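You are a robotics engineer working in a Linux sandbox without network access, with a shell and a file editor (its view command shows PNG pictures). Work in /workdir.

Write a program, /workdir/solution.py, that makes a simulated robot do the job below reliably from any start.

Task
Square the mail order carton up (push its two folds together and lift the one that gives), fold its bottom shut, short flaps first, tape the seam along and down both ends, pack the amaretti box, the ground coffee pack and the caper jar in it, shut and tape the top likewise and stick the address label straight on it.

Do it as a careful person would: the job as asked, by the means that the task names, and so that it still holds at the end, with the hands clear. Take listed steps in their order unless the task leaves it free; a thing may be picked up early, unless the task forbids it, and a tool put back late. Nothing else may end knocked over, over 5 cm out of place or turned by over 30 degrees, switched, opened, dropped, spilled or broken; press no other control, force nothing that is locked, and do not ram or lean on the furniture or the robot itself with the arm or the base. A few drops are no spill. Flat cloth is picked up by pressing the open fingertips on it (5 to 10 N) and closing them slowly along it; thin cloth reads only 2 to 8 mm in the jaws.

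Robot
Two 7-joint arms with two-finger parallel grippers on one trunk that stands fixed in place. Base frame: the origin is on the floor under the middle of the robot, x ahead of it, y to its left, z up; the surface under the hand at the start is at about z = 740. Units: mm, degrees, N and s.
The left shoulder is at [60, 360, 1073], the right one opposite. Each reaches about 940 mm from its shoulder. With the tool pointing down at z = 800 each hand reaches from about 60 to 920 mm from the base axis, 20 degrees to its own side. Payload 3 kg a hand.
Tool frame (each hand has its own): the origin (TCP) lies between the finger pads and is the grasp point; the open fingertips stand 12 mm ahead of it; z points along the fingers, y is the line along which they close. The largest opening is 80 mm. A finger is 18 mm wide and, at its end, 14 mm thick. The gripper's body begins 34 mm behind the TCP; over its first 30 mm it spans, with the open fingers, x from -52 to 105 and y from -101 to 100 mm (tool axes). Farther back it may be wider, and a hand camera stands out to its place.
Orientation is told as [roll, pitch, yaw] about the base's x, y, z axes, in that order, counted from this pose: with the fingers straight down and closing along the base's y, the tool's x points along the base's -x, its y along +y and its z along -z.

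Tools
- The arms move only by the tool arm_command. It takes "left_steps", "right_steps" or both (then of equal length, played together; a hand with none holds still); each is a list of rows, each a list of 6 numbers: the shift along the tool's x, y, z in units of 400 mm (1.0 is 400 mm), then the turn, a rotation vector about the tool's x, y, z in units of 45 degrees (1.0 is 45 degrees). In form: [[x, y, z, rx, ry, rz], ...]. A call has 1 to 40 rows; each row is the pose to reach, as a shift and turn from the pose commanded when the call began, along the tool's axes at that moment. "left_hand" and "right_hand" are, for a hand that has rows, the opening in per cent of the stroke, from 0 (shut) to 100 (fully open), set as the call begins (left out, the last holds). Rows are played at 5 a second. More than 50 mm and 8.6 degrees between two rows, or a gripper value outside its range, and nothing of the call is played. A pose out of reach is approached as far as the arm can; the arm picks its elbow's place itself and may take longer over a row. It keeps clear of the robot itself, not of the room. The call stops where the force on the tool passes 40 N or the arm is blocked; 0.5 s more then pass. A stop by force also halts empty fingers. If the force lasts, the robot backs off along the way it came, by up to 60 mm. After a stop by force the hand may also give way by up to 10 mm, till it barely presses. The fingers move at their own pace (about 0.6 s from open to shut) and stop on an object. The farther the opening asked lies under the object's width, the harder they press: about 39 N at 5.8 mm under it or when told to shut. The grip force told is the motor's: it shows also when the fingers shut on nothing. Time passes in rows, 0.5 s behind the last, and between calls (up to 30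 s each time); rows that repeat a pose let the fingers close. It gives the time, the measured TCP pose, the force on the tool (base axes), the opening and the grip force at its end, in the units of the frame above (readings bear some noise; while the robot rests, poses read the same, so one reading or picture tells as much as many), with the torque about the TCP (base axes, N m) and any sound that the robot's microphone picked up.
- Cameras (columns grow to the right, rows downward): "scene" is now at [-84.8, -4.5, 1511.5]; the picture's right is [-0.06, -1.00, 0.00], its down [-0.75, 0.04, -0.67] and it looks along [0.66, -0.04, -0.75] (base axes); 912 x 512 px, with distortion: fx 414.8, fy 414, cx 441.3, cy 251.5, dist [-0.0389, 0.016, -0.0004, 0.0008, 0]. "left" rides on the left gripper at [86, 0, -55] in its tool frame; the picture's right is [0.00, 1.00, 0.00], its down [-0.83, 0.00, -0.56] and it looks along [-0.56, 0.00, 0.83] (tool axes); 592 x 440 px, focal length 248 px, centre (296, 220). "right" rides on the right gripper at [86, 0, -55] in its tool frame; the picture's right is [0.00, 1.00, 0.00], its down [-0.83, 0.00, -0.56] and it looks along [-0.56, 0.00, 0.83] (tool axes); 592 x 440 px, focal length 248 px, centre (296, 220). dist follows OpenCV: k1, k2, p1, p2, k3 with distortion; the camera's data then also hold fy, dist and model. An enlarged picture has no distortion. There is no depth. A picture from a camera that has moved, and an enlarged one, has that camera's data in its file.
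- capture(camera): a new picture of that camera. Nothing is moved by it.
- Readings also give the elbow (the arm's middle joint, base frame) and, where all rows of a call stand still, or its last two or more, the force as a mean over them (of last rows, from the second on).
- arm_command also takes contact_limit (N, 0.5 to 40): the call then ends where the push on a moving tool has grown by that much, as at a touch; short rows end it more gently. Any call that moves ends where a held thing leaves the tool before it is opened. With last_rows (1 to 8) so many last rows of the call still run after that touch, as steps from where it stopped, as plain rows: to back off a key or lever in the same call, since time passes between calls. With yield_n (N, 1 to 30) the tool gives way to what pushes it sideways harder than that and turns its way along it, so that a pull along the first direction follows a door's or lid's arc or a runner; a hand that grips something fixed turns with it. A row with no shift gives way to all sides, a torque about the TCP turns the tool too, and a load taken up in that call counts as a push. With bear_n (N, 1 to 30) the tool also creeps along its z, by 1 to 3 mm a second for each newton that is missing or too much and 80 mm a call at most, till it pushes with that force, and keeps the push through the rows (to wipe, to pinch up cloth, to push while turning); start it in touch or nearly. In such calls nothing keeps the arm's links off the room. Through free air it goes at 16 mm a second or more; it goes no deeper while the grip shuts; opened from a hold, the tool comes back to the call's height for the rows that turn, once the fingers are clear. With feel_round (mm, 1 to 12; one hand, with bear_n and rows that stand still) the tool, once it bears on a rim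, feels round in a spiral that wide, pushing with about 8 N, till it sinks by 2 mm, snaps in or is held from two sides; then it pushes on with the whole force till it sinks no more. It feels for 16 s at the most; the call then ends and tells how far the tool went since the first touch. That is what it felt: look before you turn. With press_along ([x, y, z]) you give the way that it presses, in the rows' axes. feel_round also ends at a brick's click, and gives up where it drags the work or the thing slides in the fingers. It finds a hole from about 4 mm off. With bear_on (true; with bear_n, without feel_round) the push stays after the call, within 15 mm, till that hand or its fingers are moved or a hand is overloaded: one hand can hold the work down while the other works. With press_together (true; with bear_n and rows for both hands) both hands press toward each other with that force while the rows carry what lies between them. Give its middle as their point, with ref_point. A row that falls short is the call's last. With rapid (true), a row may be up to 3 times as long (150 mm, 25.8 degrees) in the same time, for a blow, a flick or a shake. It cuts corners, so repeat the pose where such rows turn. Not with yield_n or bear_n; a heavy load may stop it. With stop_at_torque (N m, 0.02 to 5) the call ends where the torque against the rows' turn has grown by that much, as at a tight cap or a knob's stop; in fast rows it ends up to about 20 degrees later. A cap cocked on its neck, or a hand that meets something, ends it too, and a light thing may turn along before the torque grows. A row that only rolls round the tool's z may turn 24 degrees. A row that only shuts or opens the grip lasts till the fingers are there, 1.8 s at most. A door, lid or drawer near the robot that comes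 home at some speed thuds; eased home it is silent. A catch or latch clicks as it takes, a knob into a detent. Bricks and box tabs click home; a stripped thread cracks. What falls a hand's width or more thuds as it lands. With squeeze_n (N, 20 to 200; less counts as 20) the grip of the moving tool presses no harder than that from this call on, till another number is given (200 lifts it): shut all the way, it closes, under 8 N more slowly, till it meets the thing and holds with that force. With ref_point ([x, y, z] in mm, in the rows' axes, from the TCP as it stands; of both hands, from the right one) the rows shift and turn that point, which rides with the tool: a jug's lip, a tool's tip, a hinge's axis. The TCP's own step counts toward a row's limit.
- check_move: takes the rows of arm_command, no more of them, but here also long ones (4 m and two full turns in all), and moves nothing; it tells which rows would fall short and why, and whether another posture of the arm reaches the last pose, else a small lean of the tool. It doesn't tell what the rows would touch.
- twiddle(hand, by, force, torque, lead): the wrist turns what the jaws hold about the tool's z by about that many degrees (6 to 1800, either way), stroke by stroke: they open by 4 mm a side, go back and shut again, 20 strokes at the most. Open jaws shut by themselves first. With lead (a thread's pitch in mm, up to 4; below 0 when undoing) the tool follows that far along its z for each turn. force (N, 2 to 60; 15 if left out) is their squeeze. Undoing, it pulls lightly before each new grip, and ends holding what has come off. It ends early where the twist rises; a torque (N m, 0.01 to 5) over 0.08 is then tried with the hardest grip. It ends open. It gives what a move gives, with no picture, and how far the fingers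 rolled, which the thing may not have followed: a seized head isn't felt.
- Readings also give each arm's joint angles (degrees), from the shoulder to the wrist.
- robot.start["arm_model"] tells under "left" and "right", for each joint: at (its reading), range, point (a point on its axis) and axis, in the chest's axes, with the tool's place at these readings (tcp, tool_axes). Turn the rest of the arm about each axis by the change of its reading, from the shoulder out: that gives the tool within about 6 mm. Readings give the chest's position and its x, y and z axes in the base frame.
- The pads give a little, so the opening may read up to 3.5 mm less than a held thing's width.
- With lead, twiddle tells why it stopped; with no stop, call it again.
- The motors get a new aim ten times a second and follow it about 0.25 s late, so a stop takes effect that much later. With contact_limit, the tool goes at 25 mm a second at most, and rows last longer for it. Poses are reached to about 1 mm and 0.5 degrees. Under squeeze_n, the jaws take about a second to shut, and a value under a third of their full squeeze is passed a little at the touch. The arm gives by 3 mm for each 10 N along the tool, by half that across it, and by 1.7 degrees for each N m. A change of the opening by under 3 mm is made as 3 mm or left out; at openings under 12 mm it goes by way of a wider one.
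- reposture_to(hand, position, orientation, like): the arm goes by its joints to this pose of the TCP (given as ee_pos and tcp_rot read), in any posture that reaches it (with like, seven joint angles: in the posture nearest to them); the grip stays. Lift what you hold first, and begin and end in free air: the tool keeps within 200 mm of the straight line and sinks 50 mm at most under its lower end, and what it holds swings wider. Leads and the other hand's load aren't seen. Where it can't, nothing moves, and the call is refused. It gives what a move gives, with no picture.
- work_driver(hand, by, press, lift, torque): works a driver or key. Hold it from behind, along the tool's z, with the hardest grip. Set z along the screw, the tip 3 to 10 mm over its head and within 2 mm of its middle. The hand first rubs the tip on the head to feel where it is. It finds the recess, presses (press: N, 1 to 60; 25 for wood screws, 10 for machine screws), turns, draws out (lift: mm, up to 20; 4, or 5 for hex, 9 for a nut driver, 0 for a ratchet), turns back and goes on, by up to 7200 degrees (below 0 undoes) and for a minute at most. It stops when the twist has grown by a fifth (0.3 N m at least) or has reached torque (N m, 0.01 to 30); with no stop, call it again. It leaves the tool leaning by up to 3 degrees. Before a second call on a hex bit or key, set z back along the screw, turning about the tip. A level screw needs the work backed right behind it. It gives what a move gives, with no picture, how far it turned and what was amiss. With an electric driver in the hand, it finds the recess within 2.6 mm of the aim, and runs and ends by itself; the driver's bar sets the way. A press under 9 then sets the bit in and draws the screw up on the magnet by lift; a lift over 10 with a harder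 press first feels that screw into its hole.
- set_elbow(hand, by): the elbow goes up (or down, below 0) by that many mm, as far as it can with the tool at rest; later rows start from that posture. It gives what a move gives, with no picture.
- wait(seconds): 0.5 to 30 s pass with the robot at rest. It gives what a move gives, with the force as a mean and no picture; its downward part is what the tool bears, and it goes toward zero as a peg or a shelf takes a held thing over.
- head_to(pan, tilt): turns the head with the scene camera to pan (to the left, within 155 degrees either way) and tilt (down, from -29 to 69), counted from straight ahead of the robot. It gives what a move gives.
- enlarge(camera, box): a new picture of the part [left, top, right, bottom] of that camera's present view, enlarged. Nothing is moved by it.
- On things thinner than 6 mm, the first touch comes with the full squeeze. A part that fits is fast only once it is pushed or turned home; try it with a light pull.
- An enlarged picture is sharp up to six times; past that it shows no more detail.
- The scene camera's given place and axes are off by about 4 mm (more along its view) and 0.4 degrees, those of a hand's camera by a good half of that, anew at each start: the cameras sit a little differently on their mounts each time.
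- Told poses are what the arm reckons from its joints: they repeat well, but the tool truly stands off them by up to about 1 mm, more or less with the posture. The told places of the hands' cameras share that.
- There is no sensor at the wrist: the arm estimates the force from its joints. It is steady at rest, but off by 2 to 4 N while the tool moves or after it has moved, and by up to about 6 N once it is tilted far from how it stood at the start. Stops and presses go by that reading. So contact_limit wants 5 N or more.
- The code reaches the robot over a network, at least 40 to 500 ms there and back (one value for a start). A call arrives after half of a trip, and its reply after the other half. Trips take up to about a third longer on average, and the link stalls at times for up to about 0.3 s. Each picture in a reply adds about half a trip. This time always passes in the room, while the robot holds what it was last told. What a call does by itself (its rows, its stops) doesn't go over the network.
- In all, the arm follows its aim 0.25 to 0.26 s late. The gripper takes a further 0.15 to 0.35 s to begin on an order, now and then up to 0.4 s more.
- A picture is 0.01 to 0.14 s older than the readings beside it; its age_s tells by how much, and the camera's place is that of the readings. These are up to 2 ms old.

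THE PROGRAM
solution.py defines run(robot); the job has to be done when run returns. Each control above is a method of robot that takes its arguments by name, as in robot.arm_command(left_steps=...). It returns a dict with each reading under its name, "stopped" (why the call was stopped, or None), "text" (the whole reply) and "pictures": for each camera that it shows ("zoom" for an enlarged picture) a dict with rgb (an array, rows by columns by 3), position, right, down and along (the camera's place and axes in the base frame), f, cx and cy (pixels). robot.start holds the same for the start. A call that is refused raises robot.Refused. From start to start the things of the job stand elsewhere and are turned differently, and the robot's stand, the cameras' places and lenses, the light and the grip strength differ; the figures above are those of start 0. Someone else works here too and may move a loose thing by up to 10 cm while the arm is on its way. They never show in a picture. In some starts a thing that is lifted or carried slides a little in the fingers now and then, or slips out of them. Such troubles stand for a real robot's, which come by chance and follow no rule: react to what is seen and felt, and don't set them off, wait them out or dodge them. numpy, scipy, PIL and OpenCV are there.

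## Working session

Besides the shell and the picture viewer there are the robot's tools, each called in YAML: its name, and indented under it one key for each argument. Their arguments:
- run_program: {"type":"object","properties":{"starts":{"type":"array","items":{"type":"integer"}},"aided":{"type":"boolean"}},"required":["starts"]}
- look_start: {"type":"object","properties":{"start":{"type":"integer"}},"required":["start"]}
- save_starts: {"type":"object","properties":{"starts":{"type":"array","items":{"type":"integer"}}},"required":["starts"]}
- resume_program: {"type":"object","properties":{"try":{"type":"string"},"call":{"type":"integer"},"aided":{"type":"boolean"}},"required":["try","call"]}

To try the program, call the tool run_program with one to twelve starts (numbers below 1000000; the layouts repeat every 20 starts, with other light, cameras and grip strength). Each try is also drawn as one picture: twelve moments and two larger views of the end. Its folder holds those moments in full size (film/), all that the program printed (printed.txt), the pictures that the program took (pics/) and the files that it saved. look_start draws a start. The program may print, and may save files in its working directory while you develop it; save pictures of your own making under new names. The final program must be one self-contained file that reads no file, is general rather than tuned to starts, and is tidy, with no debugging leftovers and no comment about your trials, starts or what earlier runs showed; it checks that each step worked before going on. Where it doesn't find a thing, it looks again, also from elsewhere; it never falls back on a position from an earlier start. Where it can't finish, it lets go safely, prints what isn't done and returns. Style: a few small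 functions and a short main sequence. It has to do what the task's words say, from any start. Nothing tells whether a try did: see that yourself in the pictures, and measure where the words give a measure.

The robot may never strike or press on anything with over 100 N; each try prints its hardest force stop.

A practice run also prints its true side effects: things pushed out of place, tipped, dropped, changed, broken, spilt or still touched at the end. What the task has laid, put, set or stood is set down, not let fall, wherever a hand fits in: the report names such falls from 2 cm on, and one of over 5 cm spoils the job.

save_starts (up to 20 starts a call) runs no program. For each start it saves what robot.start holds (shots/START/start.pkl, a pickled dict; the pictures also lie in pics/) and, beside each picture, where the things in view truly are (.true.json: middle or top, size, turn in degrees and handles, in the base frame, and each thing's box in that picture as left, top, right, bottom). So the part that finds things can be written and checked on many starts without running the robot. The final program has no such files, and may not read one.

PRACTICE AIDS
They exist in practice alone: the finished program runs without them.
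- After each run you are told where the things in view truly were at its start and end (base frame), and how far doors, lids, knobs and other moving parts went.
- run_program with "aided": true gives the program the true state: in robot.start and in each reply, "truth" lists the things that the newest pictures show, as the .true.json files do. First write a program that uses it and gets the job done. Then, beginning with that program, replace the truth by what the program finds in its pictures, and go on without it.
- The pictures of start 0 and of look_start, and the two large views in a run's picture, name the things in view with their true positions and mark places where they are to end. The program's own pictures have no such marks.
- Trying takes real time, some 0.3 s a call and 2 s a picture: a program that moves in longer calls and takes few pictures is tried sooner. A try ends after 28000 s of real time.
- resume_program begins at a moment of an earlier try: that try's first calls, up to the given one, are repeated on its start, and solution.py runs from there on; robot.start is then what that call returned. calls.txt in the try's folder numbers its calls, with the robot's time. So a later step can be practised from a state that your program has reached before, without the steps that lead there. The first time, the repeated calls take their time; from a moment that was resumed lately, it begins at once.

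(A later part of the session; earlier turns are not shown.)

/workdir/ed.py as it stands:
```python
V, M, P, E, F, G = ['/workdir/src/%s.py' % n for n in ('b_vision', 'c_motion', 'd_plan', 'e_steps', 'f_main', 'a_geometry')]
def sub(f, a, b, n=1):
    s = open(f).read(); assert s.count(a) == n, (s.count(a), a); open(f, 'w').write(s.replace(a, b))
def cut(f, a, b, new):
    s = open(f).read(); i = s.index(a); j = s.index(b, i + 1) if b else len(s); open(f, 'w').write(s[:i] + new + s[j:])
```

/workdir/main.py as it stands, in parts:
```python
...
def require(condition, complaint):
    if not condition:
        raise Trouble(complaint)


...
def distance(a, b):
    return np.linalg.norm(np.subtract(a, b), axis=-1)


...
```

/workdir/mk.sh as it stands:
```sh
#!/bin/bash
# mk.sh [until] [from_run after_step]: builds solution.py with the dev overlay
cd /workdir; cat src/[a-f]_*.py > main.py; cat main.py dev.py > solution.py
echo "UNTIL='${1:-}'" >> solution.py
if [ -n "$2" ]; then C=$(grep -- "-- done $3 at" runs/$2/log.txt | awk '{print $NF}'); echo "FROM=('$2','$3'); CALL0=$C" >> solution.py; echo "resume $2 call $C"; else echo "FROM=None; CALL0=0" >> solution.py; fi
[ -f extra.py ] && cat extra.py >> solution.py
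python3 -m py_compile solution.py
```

```bash
cd /workdir; sed -n 400,770p src/e_steps.py; cat dev.py
```

```text
        end = Place(*handle.moved(-45).xy, wrap(handle.yaw, 180, 20))
        if grasp_gun(robot, end.pose(0, 0, 23), squeeze=20) > 28:  # it stands on edge
            homeward = -np.sign(end.local((*SHOULDER[RIGHT], 0))[1])
            robot.move(RIGHT, end.pose(0, 0, 65), end.pose(0, 0, 65, roll=40 * homeward), step=6)
        else:
            bench.stray_gun = Place(*handy(bench.gun).xy, -30)
            swing_gun(robot, end, bench.stray_gun, 180 * (bool(gun) == backward))
        release_gun(robot)
        robot.rest(RIGHT)


def take_gun(robot, bench):
    place = sight_gun(robot, bench.stray_gun or bench.gun)
    if not bench.stray_gun:
        bench.gun = place
    if handy(place) != place:
        drag_gun(robot, place, handy(place))
        place = sight_gun(robot, handy(place))
    grasp_gun(robot, propped(place.pose(*GUN_GRIP)))
    require(shows_handle(robot.picture(RIGHT), place), "the tape gun has been moved")


def return_gun(robot, bench):
    grasp = propped(handy(bench.gun).pose(*GUN_GRIP))
    robot.move(RIGHT, offset(grasp, 130 * Z), offset(grasp, 30 * Z))
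    robot.move(RIGHT, grasp, step=4, contact_limit=10)
    release_gun(robot)
    bench.stray_gun = None
    if handy(bench.gun) != bench.gun:
        drag_gun(robot, handy(bench.gun), bench.gun)
    robot.rest(RIGHT)


@contextmanager
def using_gun(robot, bench):
    """Lifts the tape gun and lays it back, also after a trouble. If it slips out, it is looked for under the hand."""
    take_gun(robot, bench)
    try:
        robot.shift(RIGHT, 70 * Z, step=10)
        yield
        return_gun(robot, bench)
    except Trouble:
        if robot.holds(RIGHT):
            robot.shift(RIGHT, (0, -150, 120), step=20)
            return_gun(robot, bench)
        else:
            bench.stray_gun = Place(*robot.aim[RIGHT][0][:2])
        raise


def hold_long_flaps(robot, bench):
    """The left hand straddles the seam and wipes both long flaps down; the right one looks from the side."""
    box, rim = bench.carton, bench.rim
    robot.move(LEFT, box.pose(-70, 0, rim + 130), box.pose(-70, 0, rim + 85), grip=80)
    robot.move(LEFT, box.pose(-70, 0, rim + 56), step=6)
    for fold in range(50, 91, 10):
        out, up = WIDTH - 60 * sin(fold) + 2 * cos(fold), 60 * cos(fold) + 2 * sin(fold) + TIP - 3 * (fold == 90)
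        robot.move(LEFT, box.pose(-70, 0, rim + up), step=4, grip=2 * out)
    robot.move(RIGHT, box.pose(30, -170, rim + 190, yaw=90))
    picture, shut = robot.picture(RIGHT), carton_shape(90, 90, 90, bench.upright)
    seen, _, match = picture.fit(picture.carton_mask(bench.upright), lambda: shut, box)
    require(match > 0.75 and distance(seen.xy, box.xy) < 10, "the long flaps did not go down")


class Roller:
    """Leads the gun's roller round the carton: its places are (along, up from the top, the handle's tilt, across)."""

    def __init__(self, robot, box, rim):
        self.robot, self.box, self.top = robot, box, rim + 2
        self.felt = np.zeros(3)  # the carton's offset from where it was seen, in its own axes

    def pose(self, along, up, tilt, across=0):
        return self.box.pose(*self.felt + (along, across, self.top + up), yaw=-90, roll=90, pitch=-tilt)

    def grasp(self, place):
        return propped(offset(self.pose(*place), tool=ROLLER))

    def reaches(self, *places):
        """Tells if the arm gets there, with the handle's end clear of the arm's own column."""
        ends = [offset(self.pose(*place), tool=HANDLE_END)[0][:2] for place in places]
        return distance(ends, SHOULDER[RIGHT]).min() > 78 and self.robot.reaches(RIGHT, *map(self.grasp, places))

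    def roll(self, *places, step=4):
        self.robot.move(RIGHT, *map(self.grasp, places), step=step)

    def push(self, place, outward):
        """Goes there and tells the carton's push, from the wrist's force and torque together."""
        self.roll(place)
        way = self.box.axes @ outward
        lever = np.cross(self.pose(*place)[0] - self.robot.aim[RIGHT][0], way) / 1000
        force, torque = self.robot.read(RIGHT, "ft_force"), self.robot.read(RIGHT, "ft_torque")
        return (force @ way + 50 * torque @ lever) / (1 + 50 * lever @ lever)

    def press(self, outward, clear, give, *places):
        """Creeps up to a face from so far off, then goes deeper from place to place till it presses firmly.
        give is how far the gun yields in the hand for a newton."""
        self.felt += clear * outward
        pushes = []
        while len(pushes) < 4 or pushes[-1] < np.mean(pushes[:3]) + 2:
            require(len(pushes) < 20, "the roller does not meet the carton")
            self.felt -= 1.5 * outward
            pushes.append(self.push(places[0], outward))
        for place in places:
            self.felt -= give * np.clip(np.mean(pushes[:3]) + 5.5 - pushes[-1], 0, 2.2) * outward
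            pushes.append(self.push(place, outward))


def run_tape(robot, box, rim):
    """Rolls tape up the far end, along the seam and down the near end, and cuts it."""
    roller = Roller(robot, box, rim)
    roller.roll((40, 80 - rim, 45, -280), (40, 50, 30, -230), (110, 45, 10, -60), (140, 25, 0), step=30)
    roller.roll((140, -48, 0), step=12)
    roller.press(X, 17, 1.6, *[(116, up, 0) for up in (-48, -48, -48, -48, -48, -38, -27, -15)])
    roller.roll((116, 0, 0), (117, 7, 3), (114, 14, 6))
    roller.felt *= 0
    roller.roll((103, 20, 10))
    roller.press(Z, 12, 0.7, *[(along, 10, 10) for along in (103, 103, 103, 103, 97, 91, 85)])
    roller.roll((70, 9, 10), step=5)
    robot.shift(LEFT, 30 * Z, step=5)
    robot.shift(LEFT, box.axes @ (0, 170, 60), step=25, grip=80)
    roller.roll((-80, 9, 12), step=5)
    robot.move(LEFT, from_side(box, LEFT, 30, 82, rim + 53, 40))
    robot.move(LEFT, from_side(box, LEFT, 30, 52, rim + 18, 40), step=10)
    robot.move(LEFT, from_side(box, LEFT, 30, 52, rim + 1, 40), step=2)
    roller.roll((-116, 10, 11), (-124, 14, 11), (-136, 11, 11), (-136, -4, 15), (-136, -10, 50))
    # The flatter the gun lies, the harder it can press without prising the fingers apart.
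    tilt = next((tilt for tilt in (74, 68, 62, 56) if roller.reaches((-149, -9, tilt), (-125, -49, tilt))), 50)
    roller.press(-X, 19, 1, *[(-122, up, tilt) for up in (-9, -9, -9, -17, -25, -33, -41, -49, -49)])
    roller.roll((-122, -50, 42), (-124, -50, 36), (-128, -50, 27))
    robot.shift(RIGHT, box.axes @ (-20, 0, 0), step=4)
    robot.shift(RIGHT, (-10, -70, 20), step=10)
    robot.shift(LEFT, (0, 20, 30), step=8)
    robot.shift(RIGHT, (0, -150, 60))
    robot.rest(LEFT)


def is_taped(robot, bench):
    """Looks at the strip from above and from beyond each end, where it has to stand out from the wall."""
    sight_carton(robot, bench, short=90, long=90)
    box, rim = bench.carton, bench.rim
    seam, ends = box.world(block(range(-100, 101, 5), (-8, 8), [rim + 4])), []
    covered = robot.picture(RIGHT).shows("tape", seam)
    for end, yaw in ((-1, 0), (1, 180)):
        robot.move(RIGHT, box.pose(end * 110, 0, rim + 150, yaw))
        picture = robot.picture(RIGHT)
        covered |= picture.shows("tape", seam)
        strip, wall = (picture.tones_at(box.world(block([end * 115], (-out, out), range(rim - 12, rim - 32, -2))))
                       for out in (8, 45))
        ends.append(distance(strip[:, :2], wall[:, :2]) > 0.055)
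    return min(part.mean() for part in (covered, *ends)) > 0.8


def tape_seam(robot, bench):
    if bench.stray_gun:
        right_stray_gun(robot, bench)
    sight_carton(robot, bench, short=90, long=40)
    robot.rest(RIGHT)
    hold_long_flaps(robot, bench)
    with using_gun(robot, bench):
        run_tape(robot, bench.carton, bench.rim)
    require(is_taped(robot, bench), "the tape does not cover the seam and both ends")


# ---------------------------------------------------------------- turning over and packing

def quarter_turn(robot, start, end, tip, grasp, axes):
    """Squeezes the carton between the hands at grasp (along and up from its middle) and tips it away from the robot."""
    places = between(start, end, 91)

    def squeeze(hand, angle, clear, lift):
        tipped = places[angle].axes @ turn(Y, angle)
        middle = places[angle].world((middle_height(tip + angle) + lift) * Z)
        return middle + tipped @ (grasp[0], SIDE[hand] * (91.8 + clear), grasp[1]), tipped @ axes[hand]

    robot.both(squeeze, (0, 40, 30), grip=40)
    robot.both(squeeze, (0, 10, 0), step=20)
    robot.both(squeeze, (0, -4, 0), (0, -4, 12), step=3)
    robot.both(squeeze, *[(angle, -4, 12) for angle in range(5, 91, 5)], step=20)
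    push = robot.read(LEFT, "ft_force") - robot.read(RIGHT, "ft_force")
    require(push[1] > 5, "the carton slipped from between the hands")
    robot.both(squeeze, (90, -4, 1), (90, 10, 1), step=3)
    robot.both(squeeze, (90, 40, 30), step=25)


def sight_tipped_carton(robot, bench):
    """Tells how far the carton has been tipped from bottom up: 0, 90 or 180."""
    return sight_shape(robot, bench, tipped_shape, ([90], [180 * bench.upright]), 470)[0]


def turn_over(robot, bench):
    """Tips the carton onto its far end and on onto its bottom; it ends on its spot."""
    tip = sight_tipped_carton(robot, bench)
    box, spot, origin = bench.carton, bench.spot, Place(0, 0)
    if tip < 180:
        robot.both(lambda hand: from_side(box, hand, -68, 170, 290, 40), ())
        if tip < 90:
            near = box.moved(-68)  # the squeeze turns the carton about this point, to where the wrists can follow
            box = Place(near.x, near.y, min(near.yaw, 20)).moved(68)
            axes = {hand: from_side(origin, hand, 0, 0, 0, 82)[1] for hand in SIDE}
            quarter_turn(robot, box, spot, 0, (-68, 75), axes)
            box = bench.carton = spot
        bench.upright = True
        axes = {hand: turn(Y, -90) @ from_side(origin, hand, 0, 0, 0, 78)[1] @ turn(Z, 180) for hand in SIDE}
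        quarter_turn(robot, box, spot, 90, (-15.5, 68), axes)
        robot.both(lambda hand: (spot.world((30, SIDE[hand] * 170, 230)), robot.aim[hand][1]), ())
        robot.both(lambda hand: spot.pose(0, SIDE[hand] * 230, 300), ())
        robot.rest(LEFT)
    require(sight_tipped_carton(robot, bench) == 180, "the carton is not upright")


PACKING = {  # the hand's (along, across, yaw) as it passes the flaps' tips and at the end, and its last height
    "amaretti box": ((-38, 15, -180), (-57, 15, -180), 77),
    "ground coffee pack": ((38, 15, 0), (60, 15, 0), 77),
    "caper jar": ((3, -20, -45), (3, -41, -90), 69),
}


def is_packed(robot, bench, name):
    """Looks into the carton for one of the goods that was last held over it."""
    box, (colour, size, _) = bench.carton, GOODS[name]
    along, across, _ = box.local(bench.goods[name].world(0 * Z))
    if abs(along) > LENGTH or abs(across) > WIDTH:
        return False
    robot.move(LEFT, box.pose(along, across, CARRY, PACKING[name][1][2]))
    floor = box.world(block(range(-100, 101, 4), range(-64, 65, 4), [size[2] + 7]))
    return robot.picture(LEFT).shows(colour, floor).sum() * 4 ** 2 > 0.2 * size[0] * size[1]


def lower_into_carton(robot, bench, name):
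    entry, end, low = PACKING[name]

    def at(where, up):
        return bench.carton.pose(*where[:2], up, where[2])

    with carrying(robot, bench, name, LEFT, CARRY):
        robot.move(LEFT, offset(at(entry, CARRY), 150 * bench.carton.axes[:, 1]), at(entry, CARRY), at(entry, 185))
        robot.move(LEFT, at(entry, 135), at(end, 118), at(end, low), step=5, contact_limit=15)
        require(robot.aim[LEFT][0][2] < TABLE + low + 14, f"the {name} does not go into the carton")
    robot.grip(robot.read(LEFT, "opening") + 9, LEFT, bear_n=12)
    bench.goods[name] = bench.carton.moved(*end[:2])
    robot.shift(LEFT, 60 * Z, step=12)


def pack_good(robot, bench, name):
    if is_packed(robot, bench, name):
        return
    sight_good(robot, bench, name, choose_hand(bench.goods[name]))
    if min(choose_grasp(bench, name, LEFT)[1], spare_reach(LEFT, bench.goods[name])) < -5:
        park_good(robot, bench, name, [(bench.carton, (-130, 130), (-160, 160))])
    robot.rest(LEFT)
    sight_carton(robot, bench, long=-52)
    robot.rest(RIGHT)
    lower_into_carton(robot, bench, name)
    require(is_packed(robot, bench, name), f"the {name} is not in the carton")


def pack_goods(robot, bench):
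    robot.rest(RIGHT)
    for name in list(bench.goods):
        attempt(pack_good, robot, bench, name)
        del bench.goods[name]
    robot.rest(LEFT)


def slide_carton(robot, bench, there):
    """Takes the packed carton between the hands and slides it there."""
    def beside(hand, place, out, up):
        return from_side(place, hand, 0, out, up, 25)

    robot.both(beside, (bench.carton, 140, 230), grip=80)
    robot.both(beside, (bench.carton, 105, 90), step=20)
    robot.both(beside, (bench.carton, 84.5, 90), (there, 84.5, 90), (there, 105, 95), step=6)
    robot.both(beside, (there, 140, 230), step=25)
    robot.rest(LEFT)
    bench.carton = there


def slide_to_taping_place(robot, bench):
    sight_carton(robot, bench, short=90, long=40)
    slide_carton(robot, bench, bench.taping)
    sight_carton(robot, bench, short=90, long=40)
    require(within(bench.taping, 25)(bench.carton), "the carton is off its place")


# ---------------------------------------------------------------- the label

def clear_the_feeder(robot, bench):
    """Pushes the carton to the right as far as the hand needs to get at the label."""
    sight_carton(robot, bench, short=90, long=90)
    box = bench.carton
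    for shift in range(0, 200, 10):
        there = box.moved(0, -shift)
        points = there.world(patch((-114, 114), (-78, 78)))
        room = min(gap(points, bench.label, (-235, -57), (-50, 50)), gap(points, bench.label, (-150, -57), (-115, 0)))
        if room > 10 or gap(bench.gun_points(), there, (-114, 114), (-78, 78)) < 30:
            break
    if shift:
        slide_carton(robot, bench, there)
        sight_carton(robot, bench, short=90, long=90)


def peel_label(robot, bench):
    def finder(picture):
        return find_label(picture, within(bench.label, 200))
    bench.label = search(finder, "label", robot, RIGHT, bench.label.moved(-40), 270)

    def pinch(along, up):
        return bench.label.pose(along, 0, up, yaw=90, pitch=-40)

    robot.move(RIGHT, bench.carton.pose(-60, -60, 320, yaw=90), pinch(-125, 260), pinch(-115, 150), grip=30)
    robot.move(RIGHT, pinch(-83, 99), step=15)
    robot.move(RIGHT, pinch(-53, 80), step=4)
    robot.move(RIGHT, pinch(-48, 86), step=3, grip=16)
    robot.move(RIGHT, pinch(-41, 100), step=3)
    robot.grip(0, RIGHT, squeeze_n=20)
    robot.move(RIGHT, pinch(-60, 107), pinch(-82, 130), pinch(-85, 160), step=5)
    robot.move(RIGHT, pinch(-85, 250), step=15)


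def lay_label(robot, box):
    """Lays the label lengthwise on the left half of the top, from its far end, which the left hand pins down."""
    def held(along, up):
        return box.pose(along, 36, WALL + up, yaw=90, pitch=-30)

    def pin(out, up):
        return from_side(box.moved(46, 58, -10), LEFT, 0, out, WALL + up, 45)

    robot.move(RIGHT, held(10, 142), step=25)
    robot.move(RIGHT, held(10, 105), held(2, 94), held(-12, 79), held(-26, 60), held(-35, 44), held(-40, 32), step=4)
    robot.move(LEFT, pin(190, 150), pin(85, 80), grip=0)
    robot.move(LEFT, pin(23, 30), pin(0, 18), step=20)
    robot.move(LEFT, pin(0, 5.4), step=3)
    robot.grip(16, RIGHT)
    robot.move(RIGHT, held(-56, 32), step=3)
    with suppress(OutOfReach):
        robot.move(RIGHT, held(-85, 57), step=8)
        robot.move(RIGHT, box.pose(-85, -20, 270, yaw=90), step=25)
    robot.rest(RIGHT)
    robot.shift(LEFT, 25 * Z, step=8)
    robot.rest(LEFT)


def press_label(robot, label):
    robot.move(RIGHT, label.pose(0, 0, WALL + 90), grip=0)
    for along in (40, 0, -40):
        robot.move(RIGHT, label.pose(along, 0, WALL + 30), step=20)
        robot.move(RIGHT, label.pose(along, 0, WALL + TIP - 1), label.pose(along, 0, WALL + 30), step=3)


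def label_on_carton(robot, box):
    robot.move(RIGHT, box.pose(0, 36, 330))
    return find_label(robot.picture(RIGHT), within(box, 90), WALL + 4)


def stick_label(robot, bench):
    if label_on_carton(robot, bench.carton) is None:
        clear_the_feeder(robot, bench)
        peel_label(robot, bench)
        lay_label(robot, bench.carton)
    label = label_on_carton(robot, bench.carton)
    require(label is not None, "the label is not on the carton")
    require(abs(wrap(label.yaw - bench.carton.yaw, 180)) < 8, "the label is not straight")
    press_label(robot, label)
    robot.rest(RIGHT)


# ================================================================ development overlay
import json as _json, pickle as _pickle, time as _time, traceback as _tb
np.set_printoptions(precision=1, suppress=True, linewidth=200)
_log = open('log.txt', 'w')
def _p(*a): print(*a, file=_log, flush=True)
class _Spy:
    def __init__(s, c):
        s.c = c; s.start = c.start; s.n = 0; s.T = {}; s.pics = {}; s.Refused = c.Refused; s.note(c.start); s.n = CALL0; s.last = c.start
    def note(s, r):
        s.n += 1
        if r.get('pictures'):
            s.now = {t['name'].replace('mail order carton ', ''): t for t in r.get('truth') or []}
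            s.T.update(s.now); s.pics[s.n] = s.now
        return r
    def __getattr__(s, name):
        def call(**kw):
            r = s.note(getattr(s.c, name)(**kw))
            if name in ('arm_command', 'wait', 'reposture_to'):
                s.last = r
                hs = [h for h in SIDE if h + '_steps' in kw or h == kw.get('hand')] or list(SIDE)
                fr = [f for f in _tb.extract_stack()[:-1] if f.name not in ('call', 'play', 'move', 'shift', 'both', 'grip', 'force', 'roll', '_pu', 'push_long_flaps', 'carry_good', '__enter__', '__exit__', 'push', '_play', 'press')][-1]
                _p('[%d] %s:%d t=%.0f' % (s.n, fr.name + '-REPOSTURE' * (name == 'reposture_to'), fr.lineno, r['clock']), ' | '.join('%s p%s r%s F%s T%s o%.1f g%d e%d' % (h[0], np.array(r[h + '_ee_pos']), np.array(r[h + '_tcp_rot']).round().astype(int), np.array(r[h + '_ft_force']), (100 * np.array(r[h + '_ft_torque'])).round().astype(int), r[h + '_opening'], r[h + '_finger_force'], r[h + '_elbow'][2]) for h in hs), np.round(r[hs[0] + '_joint angles']).astype(int) if fr.name == 'rest' else '', r['text'].split('clock:')[0].strip()[:200])
            elif name in ('capture', 'enlarge'):
                _p('[%d] picture %s' % (s.n, kw['camera']), s.carton(s.now), s.gun(s.now))
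                d = dict(list(r['pictures'].values())[-1] if name == 'enlarge' else r['pictures'][kw['camera']]); f = 'p%03d_%s' % (s.n, kw['camera'])
                cv2.imwrite(f + '.png', d.pop('rgb')[:, :, 2::-1]); _json.dump(d, open(f + '.json', 'w'), default=lambda v: np.asarray(v).tolist())
            return r
        return call
    def gun(s, T):
        t = T.get('red tape gun')
        return 'gun%s y%d t%d h%s' % (t['centre'], t['yaw'], t['tilt'], t['handles'][0]) if t and t['centre'][2] > 775 else ''
    def carton(s, T):
        o = ['%s=%d' % (''.join(w[0] for w in n.split()), t['now']) for n, t in sorted(T.items()) if 'now' in t]
        if 'left wall' in T and 'right wall' in T:
            a, b = (np.array(T[k]['centre']) for k in ('left wall', 'right wall')); d = a - b
            o.append('C%s yaw %.1f' % ((a + b) / 2, wrap(np.degrees(np.arctan2(d[1], d[0])), 180, 45)))
        elif 'inside' in T: o.append('I%s %s' % (T['inside']['top'], T['inside']['yaw']))
        return ' '.join(o)
_fit = Picture.fit
_search = search
def search(finder, what, robot, hand, near, up):
    found = _search(finder, what, robot, hand, near, up)
    t = robot.controls.now.get({'label': 'address label', 'tape gun': 'red tape gun', 'flat carton': 'mail order carton'}.get(what, what))
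    p = found[0] if isinstance(found, tuple) else found
    e = ''
    if t:
        q = Place(*t['centre'][:2], t['yaw']).moved(75 * (what == 'flat carton')); e = 'err %.1f %.1f %.1f' % (p.x - q.x, p.y - q.y, wrap(p.yaw - q.yaw, 90))
    _p('   saw %s (%.1f %.1f %.1f)' % (what, p.x, p.y, p.yaw), found[1] if isinstance(found, tuple) else '', e, 'match %.2f' % Picture.last_match)
    return found
def _fit2(s, *a, **k):
    r = _fit(s, *a, **k); Picture.last_match = r[2]; Picture.last = r[0]; return r
Picture.fit = _fit2; Picture.last_match = 0
def run(controls):
    spy = _Spy(controls); robot = Robot(spy); t0 = _time.time(); names = [s.__name__ for s in STEPS]; name = 'survey'
    try:
        if FROM:
            d = _pickle.load(open('/workdir/runs/%s/after_%s.pkl' % (FROM[0], FROM[1]), 'rb'))
            P = lambda v: Place(*v) if isinstance(v, tuple) else {k: P(x) for k, x in v.items()} if isinstance(v, dict) else v
            robot.camera_error = d.pop('camera_error', robot.camera_error); d.pop('dropped_gun', None)
            bench = Bench(**{k: P(v) for k, v in d.items()})
        else: bench = attempt(survey, robot); _p('camera error', robot.camera_error[RIGHT], 'front', bench.front)
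        for step in STEPS[names.index(FROM[1]) + 1 if FROM else 0:]:
            name = step.__name__; _p('==', name)
            DO(step, robot, bench)
            U = lambda v: (v.x, v.y, v.yaw) if isinstance(v, Place) else {k: U(x) for k, x in v.items()} if isinstance(v, dict) else v
            _pickle.dump({'camera_error': robot.camera_error, **{k: U(v) for k, v in vars(bench).items()}}, open('after_%s.pkl' % name, 'wb'))
            if name == 'make_room': _p('   spot', bench.spot, 'taping', bench.taping)
            _p('-- done', name, 'at call', spy.n)
            if name == UNTIL: break
        print('reached', name, 'call', spy.n)
    except Exception as e:
        _p(_tb.format_exc()); print('FAILED in', name, 'call', spy.n, repr(e)[:200])
        try: robot.picture('scene')
        except Exception: pass
    _json.dump(spy.pics, open('truth.json', 'w'))
    print('clock', spy.last['clock'], 'real %.0f s' % (_time.time() - t0))
def DO(step, robot, bench): attempt(step, robot, bench) if RETRY else step(robot, bench)
RETRY = True
_let_go = Robot.let_go
def _lg(s):
    _p('!! TROUBLE', _tb.format_exc().strip().split('\n')[-1][:200]); s.picture('scene'); _let_go(s)
Robot.let_go = _lg
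_share = Picture.shows
def _sh(s, c, p):
    v = _share(s, c, p); _p('   shows %s %.2f (%d)' % (c, v.mean(), v.sum())); return v
Picture.shows = _sh
_hold = hold_long_flaps
def hold_long_flaps(robot, bench):
    try: _hold(robot, bench)
    finally: _p('   held at (%.1f %.1f %.1f) match %.2f' % (Picture.last.x, Picture.last.y, Picture.last.yaw, Picture.last_match))
_push = Roller.push
def _pu(s, place, outward):
    v = _push(s, place, outward); _p('   push %.1f at' % v, place, s.felt); return v
Roller.push = _pu
def tape_bottom(robot, bench): tape_seam(robot, bench)
def tape_top(robot, bench): tape_seam(robot, bench)
STEPS = STEPS[:7] + (tape_bottom,) + STEPS[8:13] + (tape_top,) + STEPS[14:]
```

```bash
cd /workdir; python3 - <<'E'
from ed import *
sub(E,"require(match > 0.75 and distance(seen.xy, box.xy) < 10,","require(match > 0.75 and distance(seen.xy, box.xy) < 18,")
E
./mk.sh; cp main.py solution.py; awk 'length>120' solution.py | wc -l; wc -l solution.py; grep -n "< 18," solution.py; cp -r src src_090
```

```text
0
1533 solution.py
1202:    require(match > 0.75 and distance(seen.xy, box.xy) < 18, "the long flaps did not go down")
```

run_program:
  starts: [101,102,114,117,100,103,104,105,106,108,109,110]
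  aided: false

```text
start 101: the program ran to its end; ended at 953 s after 429 calls; force stops 0; side effects: ground coffee pack was let fall 2 cm into its place; picture: runs/090_start101/film.png
truly, at the start (base frame, mm): mail order carton middle [522.0, -364.0, 742.0], turned -67.0 degrees; amaretti box middle [505.0, 84.0, 765.0], turned -91.0 degrees; mail order carton inside top [476.0, -384.0, 818.0], turned -67.0 degrees; ground coffee pack middle [533.0, -123.0, 762.0], turned -57.0 degrees; caper jar middle [715.0, -117.0, 770.0], turned 78.0 degrees; address label middle [597.0, 54.0, 815.0], turned -104.0 degrees; label feeder middle [622.0, 48.0, 777.0], turned -104.0 degrees; mail order carton left bottom flap middle [425.0, -367.0, 748.0], turned to 0.0 degrees (shut 90.0, open 0.0); mail order carton front bottom flap middle [435.0, -401.0, 742.0], turned to 0.0 degrees (shut 90.0, open 0.0); mail order carton left wall middle [508.0, -332.0, 748.0], turned to 2.0 degrees (shut 90.0, open 0.0); mail order carton left top flap middle [591.0, -297.0, 748.0], turned to 0.0 degrees (shut 90.0, open 0.0); mail order carton front top flap middle [608.0, -327.0, 742.0], turned to 0.0 degrees (shut 90.0, open 0.0); mail order carton back bottom flap middle [494.0, -539.0, 751.0], turned to 0.0 degrees (shut 90.0, open 0.0); mail order carton back wall middle [580.0, -502.0, 751.0], turned to 178.0 degrees (shut 90.0, open 0.0); mail order carton back top flap middle [667.0, -465.0, 751.0], turned to 0.0 degrees (shut 90.0, open 0.0); carton leaflet middle [888.0, -296.0, 873.0], turned -93.0 degrees
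truly, at the end (base frame, mm): mail order carton middle [482.0, -151.0, 797.0], turned 20.0 degrees; amaretti box middle [452.0, -227.0, 772.0], turned -159.0 degrees; mail order carton inside top [508.0, -223.0, 748.0], turned 20.0 degrees; ground coffee pack middle [561.0, -187.0, 770.0], turned 20.0 degrees; caper jar middle [532.0, -267.0, 773.0], turned 10.0 degrees; address label middle [597.0, 54.0, 815.0], turned -104.0 degrees; mail order carton back top flap middle [531.0, -267.0, 879.0], turned to 47.0 degrees (shut 90.0, open 0.0); red tape gun middle [564.0, -729.0, 769.0], turned 34.0 degrees; mail order carton left top flap middle [442.0, -246.0, 850.0], turned to 88.3 degrees (shut 90.0, open 0.0); mail order carton back wall middle [541.0, -294.0, 797.0], turned to 92.4 degrees (shut 90.0, open 0.0); water globe middle [540.0, 660.0, 788.0], turned -90.0 degrees; mail order carton left wall middle [406.0, -261.0, 797.0], turned to 87.6 degrees (shut 90.0, open 0.0); mail order carton front top flap middle [490.0, -173.0, 883.0], turned to 38.0 degrees (shut 90.0, open 0.0)
truly, parts that move: mail order carton left bottom flap turns from 90 (shut) to 0 (open) degrees: 0 at the start, -0.1 to 166.5 on the way, 89.7 at the end; mail order carton front bottom flap turns from 90 (shut) to 0 (open) degrees: 0 at the start, -2.1 to 90.3 on the way, 90 at the end; mail order carton left wall turns from 90 (shut) to 0 (open) degrees: 2 at the start, 2 to 135 on the way, 87.6 at the end; mail order carton left top flap turns from 90 (shut) to 0 (open) degrees: 0 at the start, -1.7 to 114.3 on the way, 88.3 at the end; mail order carton front top flap turns from 90 (shut) to 0 (open) degrees: 0 at the start, -103.7 to 90.3 on the way, 38 at the end; mail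 order carton back bottom flap turns from 90 (shut) to 0 (open) degrees: 0 at the start, -14.8 to 90.3 on the way, 90 at the end; mail order carton back wall turns from 90 (shut) to 0 (open) degrees: 178 at the start, 45 to 178 on the way, 92.4 at the end; mail order carton back top flap turns from 90 (shut) to 0 (open) degrees: 0 at the start, -105 to 90.3 on the way, 47 at the end
slide_to_taping_place: the carton is off its place
slide_to_taping_place: the carton is off its place
slide_to_taping_place: the carton is off its place
slide_to_taping_place: the carton is off its place
Not done: slide to taping place, tape seam, stick label

start 102: the program ran to its end; ended at 446 s after 188 calls; force stops 3, the hardest at 57 N; side effects: none; picture: runs/090_start102/film.png
truly, at the start (base frame, mm): mail order carton middle [697.0, -173.0, 742.0], turned -109.0 degrees; amaretti box middle [608.0, 103.0, 765.0], turned 94.0 degrees; mail order carton inside top [650.0, -157.0, 818.0], turned -109.0 degrees; ground coffee pack middle [705.0, 99.0, 762.0], turned -86.0 degrees; caper jar middle [637.0, 291.0, 770.0], turned 78.0 degrees; address label middle [803.0, 166.0, 815.0], turned -92.0 degrees; mail order carton back bottom flap middle [560.0, -286.0, 751.0], turned to 0.0 degrees (shut 90.0, open 0.0); mail order carton right bottom flap middle [553.0, -320.0, 744.0], turned to -0.0 degrees (shut 90.0, open 0.0); mail order carton front bottom flap middle [608.0, -143.0, 742.0], turned to 0.0 degrees (shut 90.0, open 0.0); mail order carton back wall middle [649.0, -315.0, 751.0], turned to 178.0 degrees (shut 90.0, open 0.0); label feeder middle [829.0, 165.0, 777.0], turned -92.0 degrees; mail order carton left bottom flap middle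 [623.0, -111.0, 748.0], turned to 0.0 degrees (shut 90.0, open 0.0); mail order carton left wall middle [708.0, -140.0, 748.0], turned to 2.0 degrees (shut 90.0, open 0.0); mail order carton back top flap middle [738.0, -345.0, 751.0], turned to 0.0 degrees (shut 90.0, open 0.0); mail order carton front top flap middle [786.0, -203.0, 742.0], turned to 0.0 degrees (shut 90.0, open 0.0); mail order carton left top flap middle [793.0, -168.0, 748.0], turned to 0.0 degrees (shut 90.0, open 0.0)
truly, at the end (base frame, mm): mail order carton middle [597.0, -102.0, 871.0], turned -162.0 degrees; amaretti box middle [759.0, 340.0, 765.0], turned 180.0 degrees; mail order carton inside top [621.0, -175.0, 921.0], turned -162.0 degrees; ground coffee pack middle [608.0, 160.0, 762.0], turned 0.0 degrees; caper jar middle [637.0, 291.0, 770.0], turned 78.0 degrees; address label middle [803.0, 166.0, 815.0], turned -92.0 degrees; mail order carton back bottom flap middle [630.0, -221.0, 950.0], turned to 53.3 degrees (shut 90.0, open 0.0); mail order carton right bottom flap middle [549.0, -200.0, 923.0], turned to 89.9 degrees (shut 90.0, open 0.0); mail order carton right wall middle [512.0, -211.0, 871.0], turned to 87.4 degrees (shut 90.0, open 0.0); mail order carton back wall middle [639.0, -250.0, 871.0], turned to 92.6 degrees (shut 90.0, open 0.0)
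truly, parts that move: mail order carton back bottom flap turns from 90 (shut) to 0 (open) degrees: 0 at the start, -19.1 to 90.4 on the way, 53.3 at the end; mail order carton right bottom flap turns from 90 (shut) to 0 (open) degrees: -0 at the start, -0.6 to 171.1 on the way, 89.9 at the end; mail order carton front bottom flap turns from 90 (shut) to 0 (open) degrees: 0 at the start, -2.2 to 90.4 on the way, 53.1 at the end; mail order carton back wall turns from 90 (shut) to 0 (open) degrees: 178 at the start, 45 to 178 on the way, 92.6 at the end; mail order carton left bottom flap turns from 90 (shut) to 0 (open) degrees: 0 at the start, -0.4 to 172 on the way, 91.5 at the end; mail order carton left wall turns from 90 (shut) to 0 (open) degrees: 2 at the start, 2 to 135 on the way, 87.4 at the end; mail order carton back top flap turns from 90 (shut) to 0 (open) degrees: 0 at the start, -1 to 2 on the way, 0.5 at the end; mail order carton front top flap turns from 90 (shut) to 0 (open) degrees: 0 at the start, 0 to 3.1 on the way, 1.5 at the end
tape_seam: the arm was stopped: stopped in row 16 (right hand): the held thing left the tool; the commanded pose is now the measured one
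tape_seam: the arm was stopped: stopped in row 6 (right hand): the force on the tool passed its limit at 57 N (the readings are from after the stop); the commanded pose is now the measured one
tape_seam: the arm was stopped: stopped in row 6 (right hand): the force on the tool passed its limit at 47 N (the readings are from after the stop); the commanded pose is now the measured one
tape_seam: the arm was stopped: stopped in row 6 (right hand): the force on the tool passed its limit at 52 N (the readings are from after the stop); the commanded pose is now the measured one
Not done: tape seam, turn over, splay top, pack goods, fold top, slide to taping place, tape seam, stick label

start 114: the program ran to its end; ended at 937 s after 408 calls; force stops 0; side effects: amaretti box was let fall 3 cm into its place; ground coffee pack was let fall 2 cm into its place; picture: runs/090_start114/film.png
truly, at the start (base frame, mm): mail order carton middle [602.0, -172.0, 742.0], turned -82.0 degrees; amaretti box middle [418.0, 41.0, 765.0], turned -80.0 degrees; mail order carton inside top [552.0, -178.0, 818.0], turned -82.0 degrees; ground coffee pack middle [526.0, 114.0, 762.0], turned 87.0 degrees; caper jar middle [555.0, 215.0, 770.0], turned 151.0 degrees; address label middle [638.0, 88.0, 815.0], turned -90.0 degrees; mail order carton back wall middle [621.0, -320.0, 751.0], turned to 178.0 degrees (shut 90.0, open 0.0); mail order carton back bottom flap middle [528.0, -332.0, 751.0], turned to 0.0 degrees (shut 90.0, open 0.0); label feeder middle [664.0, 88.0, 777.0], turned -90.0 degrees; mail order carton back top flap middle [714.0, -308.0, 751.0], turned to 0.0 degrees (shut 90.0, open 0.0); mail order carton front bottom flap middle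 [509.0, -184.0, 742.0], turned to 0.0 degrees (shut 90.0, open 0.0); red tape gun middle [624.0, -614.0, 769.0], turned 12.0 degrees; mail order carton left wall middle [597.0, -137.0, 748.0], turned to 2.0 degrees (shut 90.0, open 0.0); mail order carton left bottom flap middle [508.0, -149.0, 748.0], turned to 0.0 degrees (shut 90.0, open 0.0); mail order carton front top flap middle [695.0, -159.0, 742.0], turned to 0.0 degrees (shut 90.0, open 0.0); mail order carton left top flap middle [686.0, -125.0, 748.0], turned to 0.0 degrees (shut 90.0, open 0.0)
truly, at the end (base frame, mm): mail order carton middle [497.0, -112.0, 797.0], turned 24.0 degrees; amaretti box middle [474.0, -189.0, 772.0], turned -155.0 degrees; mail order carton inside top [529.0, -182.0, 748.0], turned 24.0 degrees; ground coffee pack middle [578.0, -141.0, 770.0], turned -156.0 degrees; caper jar middle [558.0, -222.0, 773.0], turned 126.0 degrees; address label middle [638.0, 88.0, 815.0], turned -90.0 degrees; red tape gun middle [626.0, -612.0, 769.0], turned 12.0 degrees; mail order carton back top flap middle [554.0, -224.0, 879.0], turned to 47.0 degrees (shut 90.0, open 0.0); mail order carton left top flap middle [463.0, -209.0, 850.0], turned to 88.4 degrees (shut 90.0, open 0.0); mail order carton back wall middle [566.0, -249.0, 797.0], turned to 92.5 degrees (shut 90.0, open 0.0)
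truly, parts that move: mail order carton back wall turns from 90 (shut) to 0 (open) degrees: 178 at the start, 45 to 178 on the way, 92.5 at the end; mail order carton back bottom flap turns from 90 (shut) to 0 (open) degrees: 0 at the start, -12.1 to 90.3 on the way, 90 at the end; mail order carton back top flap turns from 90 (shut) to 0 (open) degrees: 0 at the start, -104.8 to 90.3 on the way, 47 at the end; mail order carton front bottom flap turns from 90 (shut) to 0 (open) degrees: 0 at the start, -2.1 to 90.3 on the way, 90 at the end; mail order carton left wall turns from 90 (shut) to 0 (open) degrees: 2 at the start, 2 to 135 on the way, 87.5 at the end; mail order carton left bottom flap turns from 90 (shut) to 0 (open) degrees: 0 at the start, 0 to 170 on the way, 89.7 at the end; mail order carton front top flap turns from 90 (shut) to 0 (open) degrees: 0 at the start, -104.6 to 90.3 on the way, 37.9 at the end; mail order carton left top flap turns from 90 (shut) to 0 (open) degrees: 0 at the start, -1.5 to 113.3 on the way, 88.4 at the end
slide_to_taping_place: the carton is off its place
slide_to_taping_place: the carton is off its place
slide_to_taping_place: the carton is off its place
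slide_to_taping_place: the carton is off its place
Not done: slide to taping place, tape seam, stick label

start 117: the program ran to its end; ended at 1056 s after 415 calls; force stops 0; side effects: amaretti box was let fall 3 cm into its place; ground coffee pack was let fall 3 cm into its place; picture: runs/090_start117/film.png
truly, at the start (base frame, mm): mail order carton middle [565.0, -227.0, 742.0], turned -71.0 degrees; amaretti box middle [486.0, 65.0, 765.0], turned 100.0 degrees; mail order carton inside top [518.0, -243.0, 818.0], turned -71.0 degrees; ground coffee pack middle [514.0, 263.0, 762.0], turned 57.0 degrees; caper jar middle [637.0, 212.0, 770.0], turned -33.0 degrees; address label middle [602.0, 64.0, 815.0], turned -120.0 degrees; mail order carton left bottom flap middle [469.0, -222.0, 748.0], turned to 0.0 degrees (shut 90.0, open 0.0); mail order carton front bottom flap middle [476.0, -257.0, 742.0], turned to 0.0 degrees (shut 90.0, open 0.0); mail order carton left wall middle [554.0, -194.0, 748.0], turned to 2.0 degrees (shut 90.0, open 0.0); mail order carton back bottom flap middle [524.0, -399.0, 751.0], turned to 0.0 degrees (shut 90.0, open 0.0); mail order carton left top flap middle [639.0, -165.0, 748.0], turned to 0.0 degrees (shut 90.0, open 0.0); mail order carton back wall middle [613.0, -369.0, 751.0], turned to 178.0 degrees (shut 90.0, open 0.0); label feeder middle [625.0, 51.0, 777.0], turned -120.0 degrees; mail order carton front top flap middle [654.0, -197.0, 742.0], turned to 0.0 degrees (shut 90.0, open 0.0); mail order carton back top flap middle [702.0, -339.0, 751.0], turned to 0.0 degrees (shut 90.0, open 0.0); red tape gun middle [628.0, -569.0, 769.0], turned 32.0 degrees
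truly, at the end (base frame, mm): mail order carton middle [492.0, -135.0, 797.0], turned 24.0 degrees; amaretti box middle [472.0, -212.0, 772.0], turned 24.0 degrees; mail order carton inside top [523.0, -205.0, 748.0], turned 24.0 degrees; ground coffee pack middle [571.0, -166.0, 770.0], turned -156.0 degrees; caper jar middle [552.0, -246.0, 773.0], turned -50.0 degrees; address label middle [602.0, 64.0, 815.0], turned -120.0 degrees; mail order carton back top flap middle [549.0, -247.0, 879.0], turned to 46.9 degrees (shut 90.0, open 0.0); mail order carton left top flap middle [458.0, -233.0, 850.0], turned to 88.6 degrees (shut 90.0, open 0.0); mail order carton back wall middle [560.0, -273.0, 797.0], turned to 92.5 degrees (shut 90.0, open 0.0); mail order carton left wall middle [424.0, -250.0, 797.0], turned to 87.5 degrees (shut 90.0, open 0.0)
truly, parts that move: mail order carton left bottom flap turns from 90 (shut) to 0 (open) degrees: 0 at the start, 0 to 172 on the way, 89.7 at the end; mail order carton front bottom flap turns from 90 (shut) to 0 (open) degrees: 0 at the start, -2.2 to 90.3 on the way, 90 at the end; mail order carton left wall turns from 90 (shut) to 0 (open) degrees: 2 at the start, 2 to 135 on the way, 87.5 at the end; mail order carton back bottom flap turns from 90 (shut) to 0 (open) degrees: 0 at the start, -11.8 to 90.3 on the way, 90 at the end; mail order carton left top flap turns from 90 (shut) to 0 (open) degrees: 0 at the start, -1.6 to 117.9 on the way, 88.6 at the end; mail order carton back wall turns from 90 (shut) to 0 (open) degrees: 178 at the start, 45 to 178 on the way, 92.5 at the end; mail order carton front top flap turns from 90 (shut) to 0 (open) degrees: 0 at the start, -104.1 to 90.3 on the way, 47.2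 at the end; mail order carton back top flap turns from 90 (shut) to 0 (open) degrees: 0 at the start, -105.8 to 90.3 on the way, 46.9 at the end
tape_seam: the arm was stopped: stopped in row 17 (right hand): the held thing left the tool; the commanded pose is now the measured one
tape_seam: something is in the way of the tape gun
tape_seam: something is in the way of the tape gun
tape_seam: something is in the way of the tape gun
Not done: tape seam, stick label

start 100: the program ran to its end; ended at 293 s after 109 calls; force stops 0; side effects: none; picture: runs/090_start100/film.png
truly, at the start (base frame, mm): amaretti box middle [455.0, 7.0, 765.0], turned 80.0 degrees; mail order carton inside top [608.0, -127.0, 818.0], turned -147.0 degrees; ground coffee pack middle [563.0, 95.0, 762.0], turned -106.0 degrees; caper jar middle [456.0, 168.0, 770.0], turned 99.0 degrees; address label middle [725.0, 44.0, 815.0], turned -100.0 degrees; mail order carton back bottom flap middle [458.0, -173.0, 751.0], turned to 0.0 degrees (shut 90.0, open 0.0); mail order carton back wall middle [510.0, -251.0, 751.0], turned to 178.0 degrees (shut 90.0, open 0.0); mail order carton right bottom flap middle [431.0, -195.0, 744.0], turned to -0.0 degrees (shut 90.0, open 0.0); mail order carton back top flap middle [561.0, -329.0, 751.0], turned to 0.0 degrees (shut 90.0, open 0.0); mail order carton front bottom flap middle [583.0, -90.0, 742.0], turned to 0.0 degrees (shut 90.0, open 0.0); mail order carton left bottom flap middle [615.0, -74.0, 748.0], turned to 0.0 degrees (shut 90.0, open 0.0); mail order carton left wall middle [664.0, -149.0, 748.0], turned to 2.0 degrees (shut 90.0, open 0.0); label feeder middle [751.0, 40.0, 777.0], turned -100.0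 degrees; mail order carton front top flap middle [687.0, -247.0, 742.0], turned to 0.0 degrees (shut 90.0, open 0.0); mail order carton left top flap middle [714.0, -224.0, 748.0], turned to 0.0 degrees (shut 90.0, open 0.0)
truly, at the end (base frame, mm): mail order carton middle [537.0, -106.0, 871.0], turned -90.0 degrees; amaretti box middle [580.0, 250.0, 765.0], turned -180.0 degrees; ground coffee pack middle [563.0, 95.0, 762.0], turned -106.0 degrees; caper jar middle [456.0, 168.0, 770.0], turned 99.0 degrees; address label middle [725.0, 44.0, 815.0], turned -100.0 degrees; mail order carton right bottom flap middle [559.0, -288.0, 961.0], turned to -0.1 degrees (shut 90.0, open 0.0); mail order carton back bottom flap middle [588.0, -249.0, 965.0], turned to -3.5 degrees (shut 90.0, open 0.0); mail order carton right wall middle [559.0, -289.0, 871.0], turned to 17.9 degrees (shut 90.0, open 0.0); red tape gun middle [632.0, -575.0, 769.0], turned 22.0 degrees; mail order carton back wall middle [586.0, -249.0, 871.0], turned to 162.1 degrees (shut 90.0, open 0.0); mail order carton right top flap middle [560.0, -288.0, 782.0], turned to 1.3 degrees (shut 90.0, open 0.0)
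truly, parts that move: mail order carton back bottom flap turns from 90 (shut) to 0 (open) degrees: 0 at the start, -17.3 to 0 on the way, -3.5 at the end; mail order carton back wall turns from 90 (shut) to 0 (open) degrees: 178 at the start, 107.8 to 178 on the way, 162.1 at the end; mail order carton right bottom flap turns from 90 (shut) to 0 (open) degrees: -0 at the start, -0.1 to -0 on the way, -0.1 at the end; mail order carton back top flap turns from 90 (shut) to 0 (open) degrees: 0 at the start, -1 to 0 on the way, -0.7 at the end; mail order carton front bottom flap turns from 90 (shut) to 0 (open) degrees: 0 at the start, 0 to 0.1 on the way, 0 at the end; mail order carton left bottom flap turns from 90 (shut) to 0 (open) degrees: 0 at the start, 0 to 0 on the way, -0 at the end; mail order carton left wall turns from 90 (shut) to 0 (open) degrees: 2 at the start, 2 to 72.3 on the way, 17.9 at the end; mail order carton front top flap turns from 90 (shut) to 0 (open) degrees: 0 at the start, 0 to 2.5 on the way, 0.8 at the end
stand_carton_up: a pose is out of reach
stand_carton_up: a pose is out of reach
stand_carton_up: a pose is out of reach
stand_carton_up: a pose is out of reach
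Not done: stand carton up, square carton, lift to taping place, fold short bottom flaps, fold long bottom flaps, tape seam, turn over, splay top, pack goods, fold top, slide to taping place, tape seam, stick label

start 103: the program ran to its end; ended at 1114 s after 489 calls; force stops 0; side effects: none; picture: runs/090_start103/film.png
truly, at the start (base frame, mm): mail order carton middle [531.0, -133.0, 742.0], turned -67.0 degrees; amaretti box middle [442.0, 70.0, 765.0], turned -83.0 degrees; mail order carton inside top [485.0, -152.0, 818.0], turned -67.0 degrees; ground coffee pack middle [538.0, 68.0, 762.0], turned -64.0 degrees; caper jar middle [614.0, 214.0, 770.0], turned -123.0 degrees; address label middle [682.0, 86.0, 815.0], turned -79.0 degrees; label feeder middle [708.0, 90.0, 777.0], turned -79.0 degrees; mail order carton left top flap middle [601.0, -66.0, 748.0], turned to 0.0 degrees (shut 90.0, open 0.0); mail order carton back bottom flap middle [502.0, -307.0, 751.0], turned to 0.0 degrees (shut 90.0, open 0.0); mail order carton front bottom flap middle [445.0, -169.0, 742.0], turned to 0.0 degrees (shut 90.0, open 0.0); mail order carton back wall middle [589.0, -271.0, 751.0], turned to 178.0 degrees (shut 90.0, open 0.0); mail order carton left bottom flap middle [435.0, -135.0, 748.0], turned to 0.0 degrees (shut 90.0, open 0.0); mail order carton left wall middle [518.0, -100.0, 748.0], turned to 2.0 degrees (shut 90.0, open 0.0); mail order carton front top flap middle [618.0, -97.0, 742.0], turned to 0.0 degrees (shut 90.0, open 0.0); mail order carton back top flap middle [675.0, -235.0, 751.0], turned to 0.0 degrees (shut 90.0, open 0.0)
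truly, at the end (base frame, mm): mail order carton middle [513.0, -112.0, 797.0], turned 25.0 degrees; amaretti box middle [491.0, -190.0, 772.0], turned -156.0 degrees; mail order carton inside top [545.0, -182.0, 748.0], turned 25.0 degrees; ground coffee pack middle [597.0, -141.0, 770.0], turned 25.0 degrees; caper jar middle [572.0, -220.0, 773.0], turned -150.0 degrees; address label middle [535.0, -148.0, 855.0], turned -65.0 degrees; mail order carton left top flap middle [481.0, -210.0, 849.0], turned to 89.9 degrees (shut 90.0, open 0.0); mail order carton back top flap middle [567.0, -214.0, 853.0], turned to 90.0 degrees (shut 90.0, open 0.0); mail order carton left wall middle [446.0, -227.0, 797.0], turned to 87.5 degrees (shut 90.0, open 0.0)
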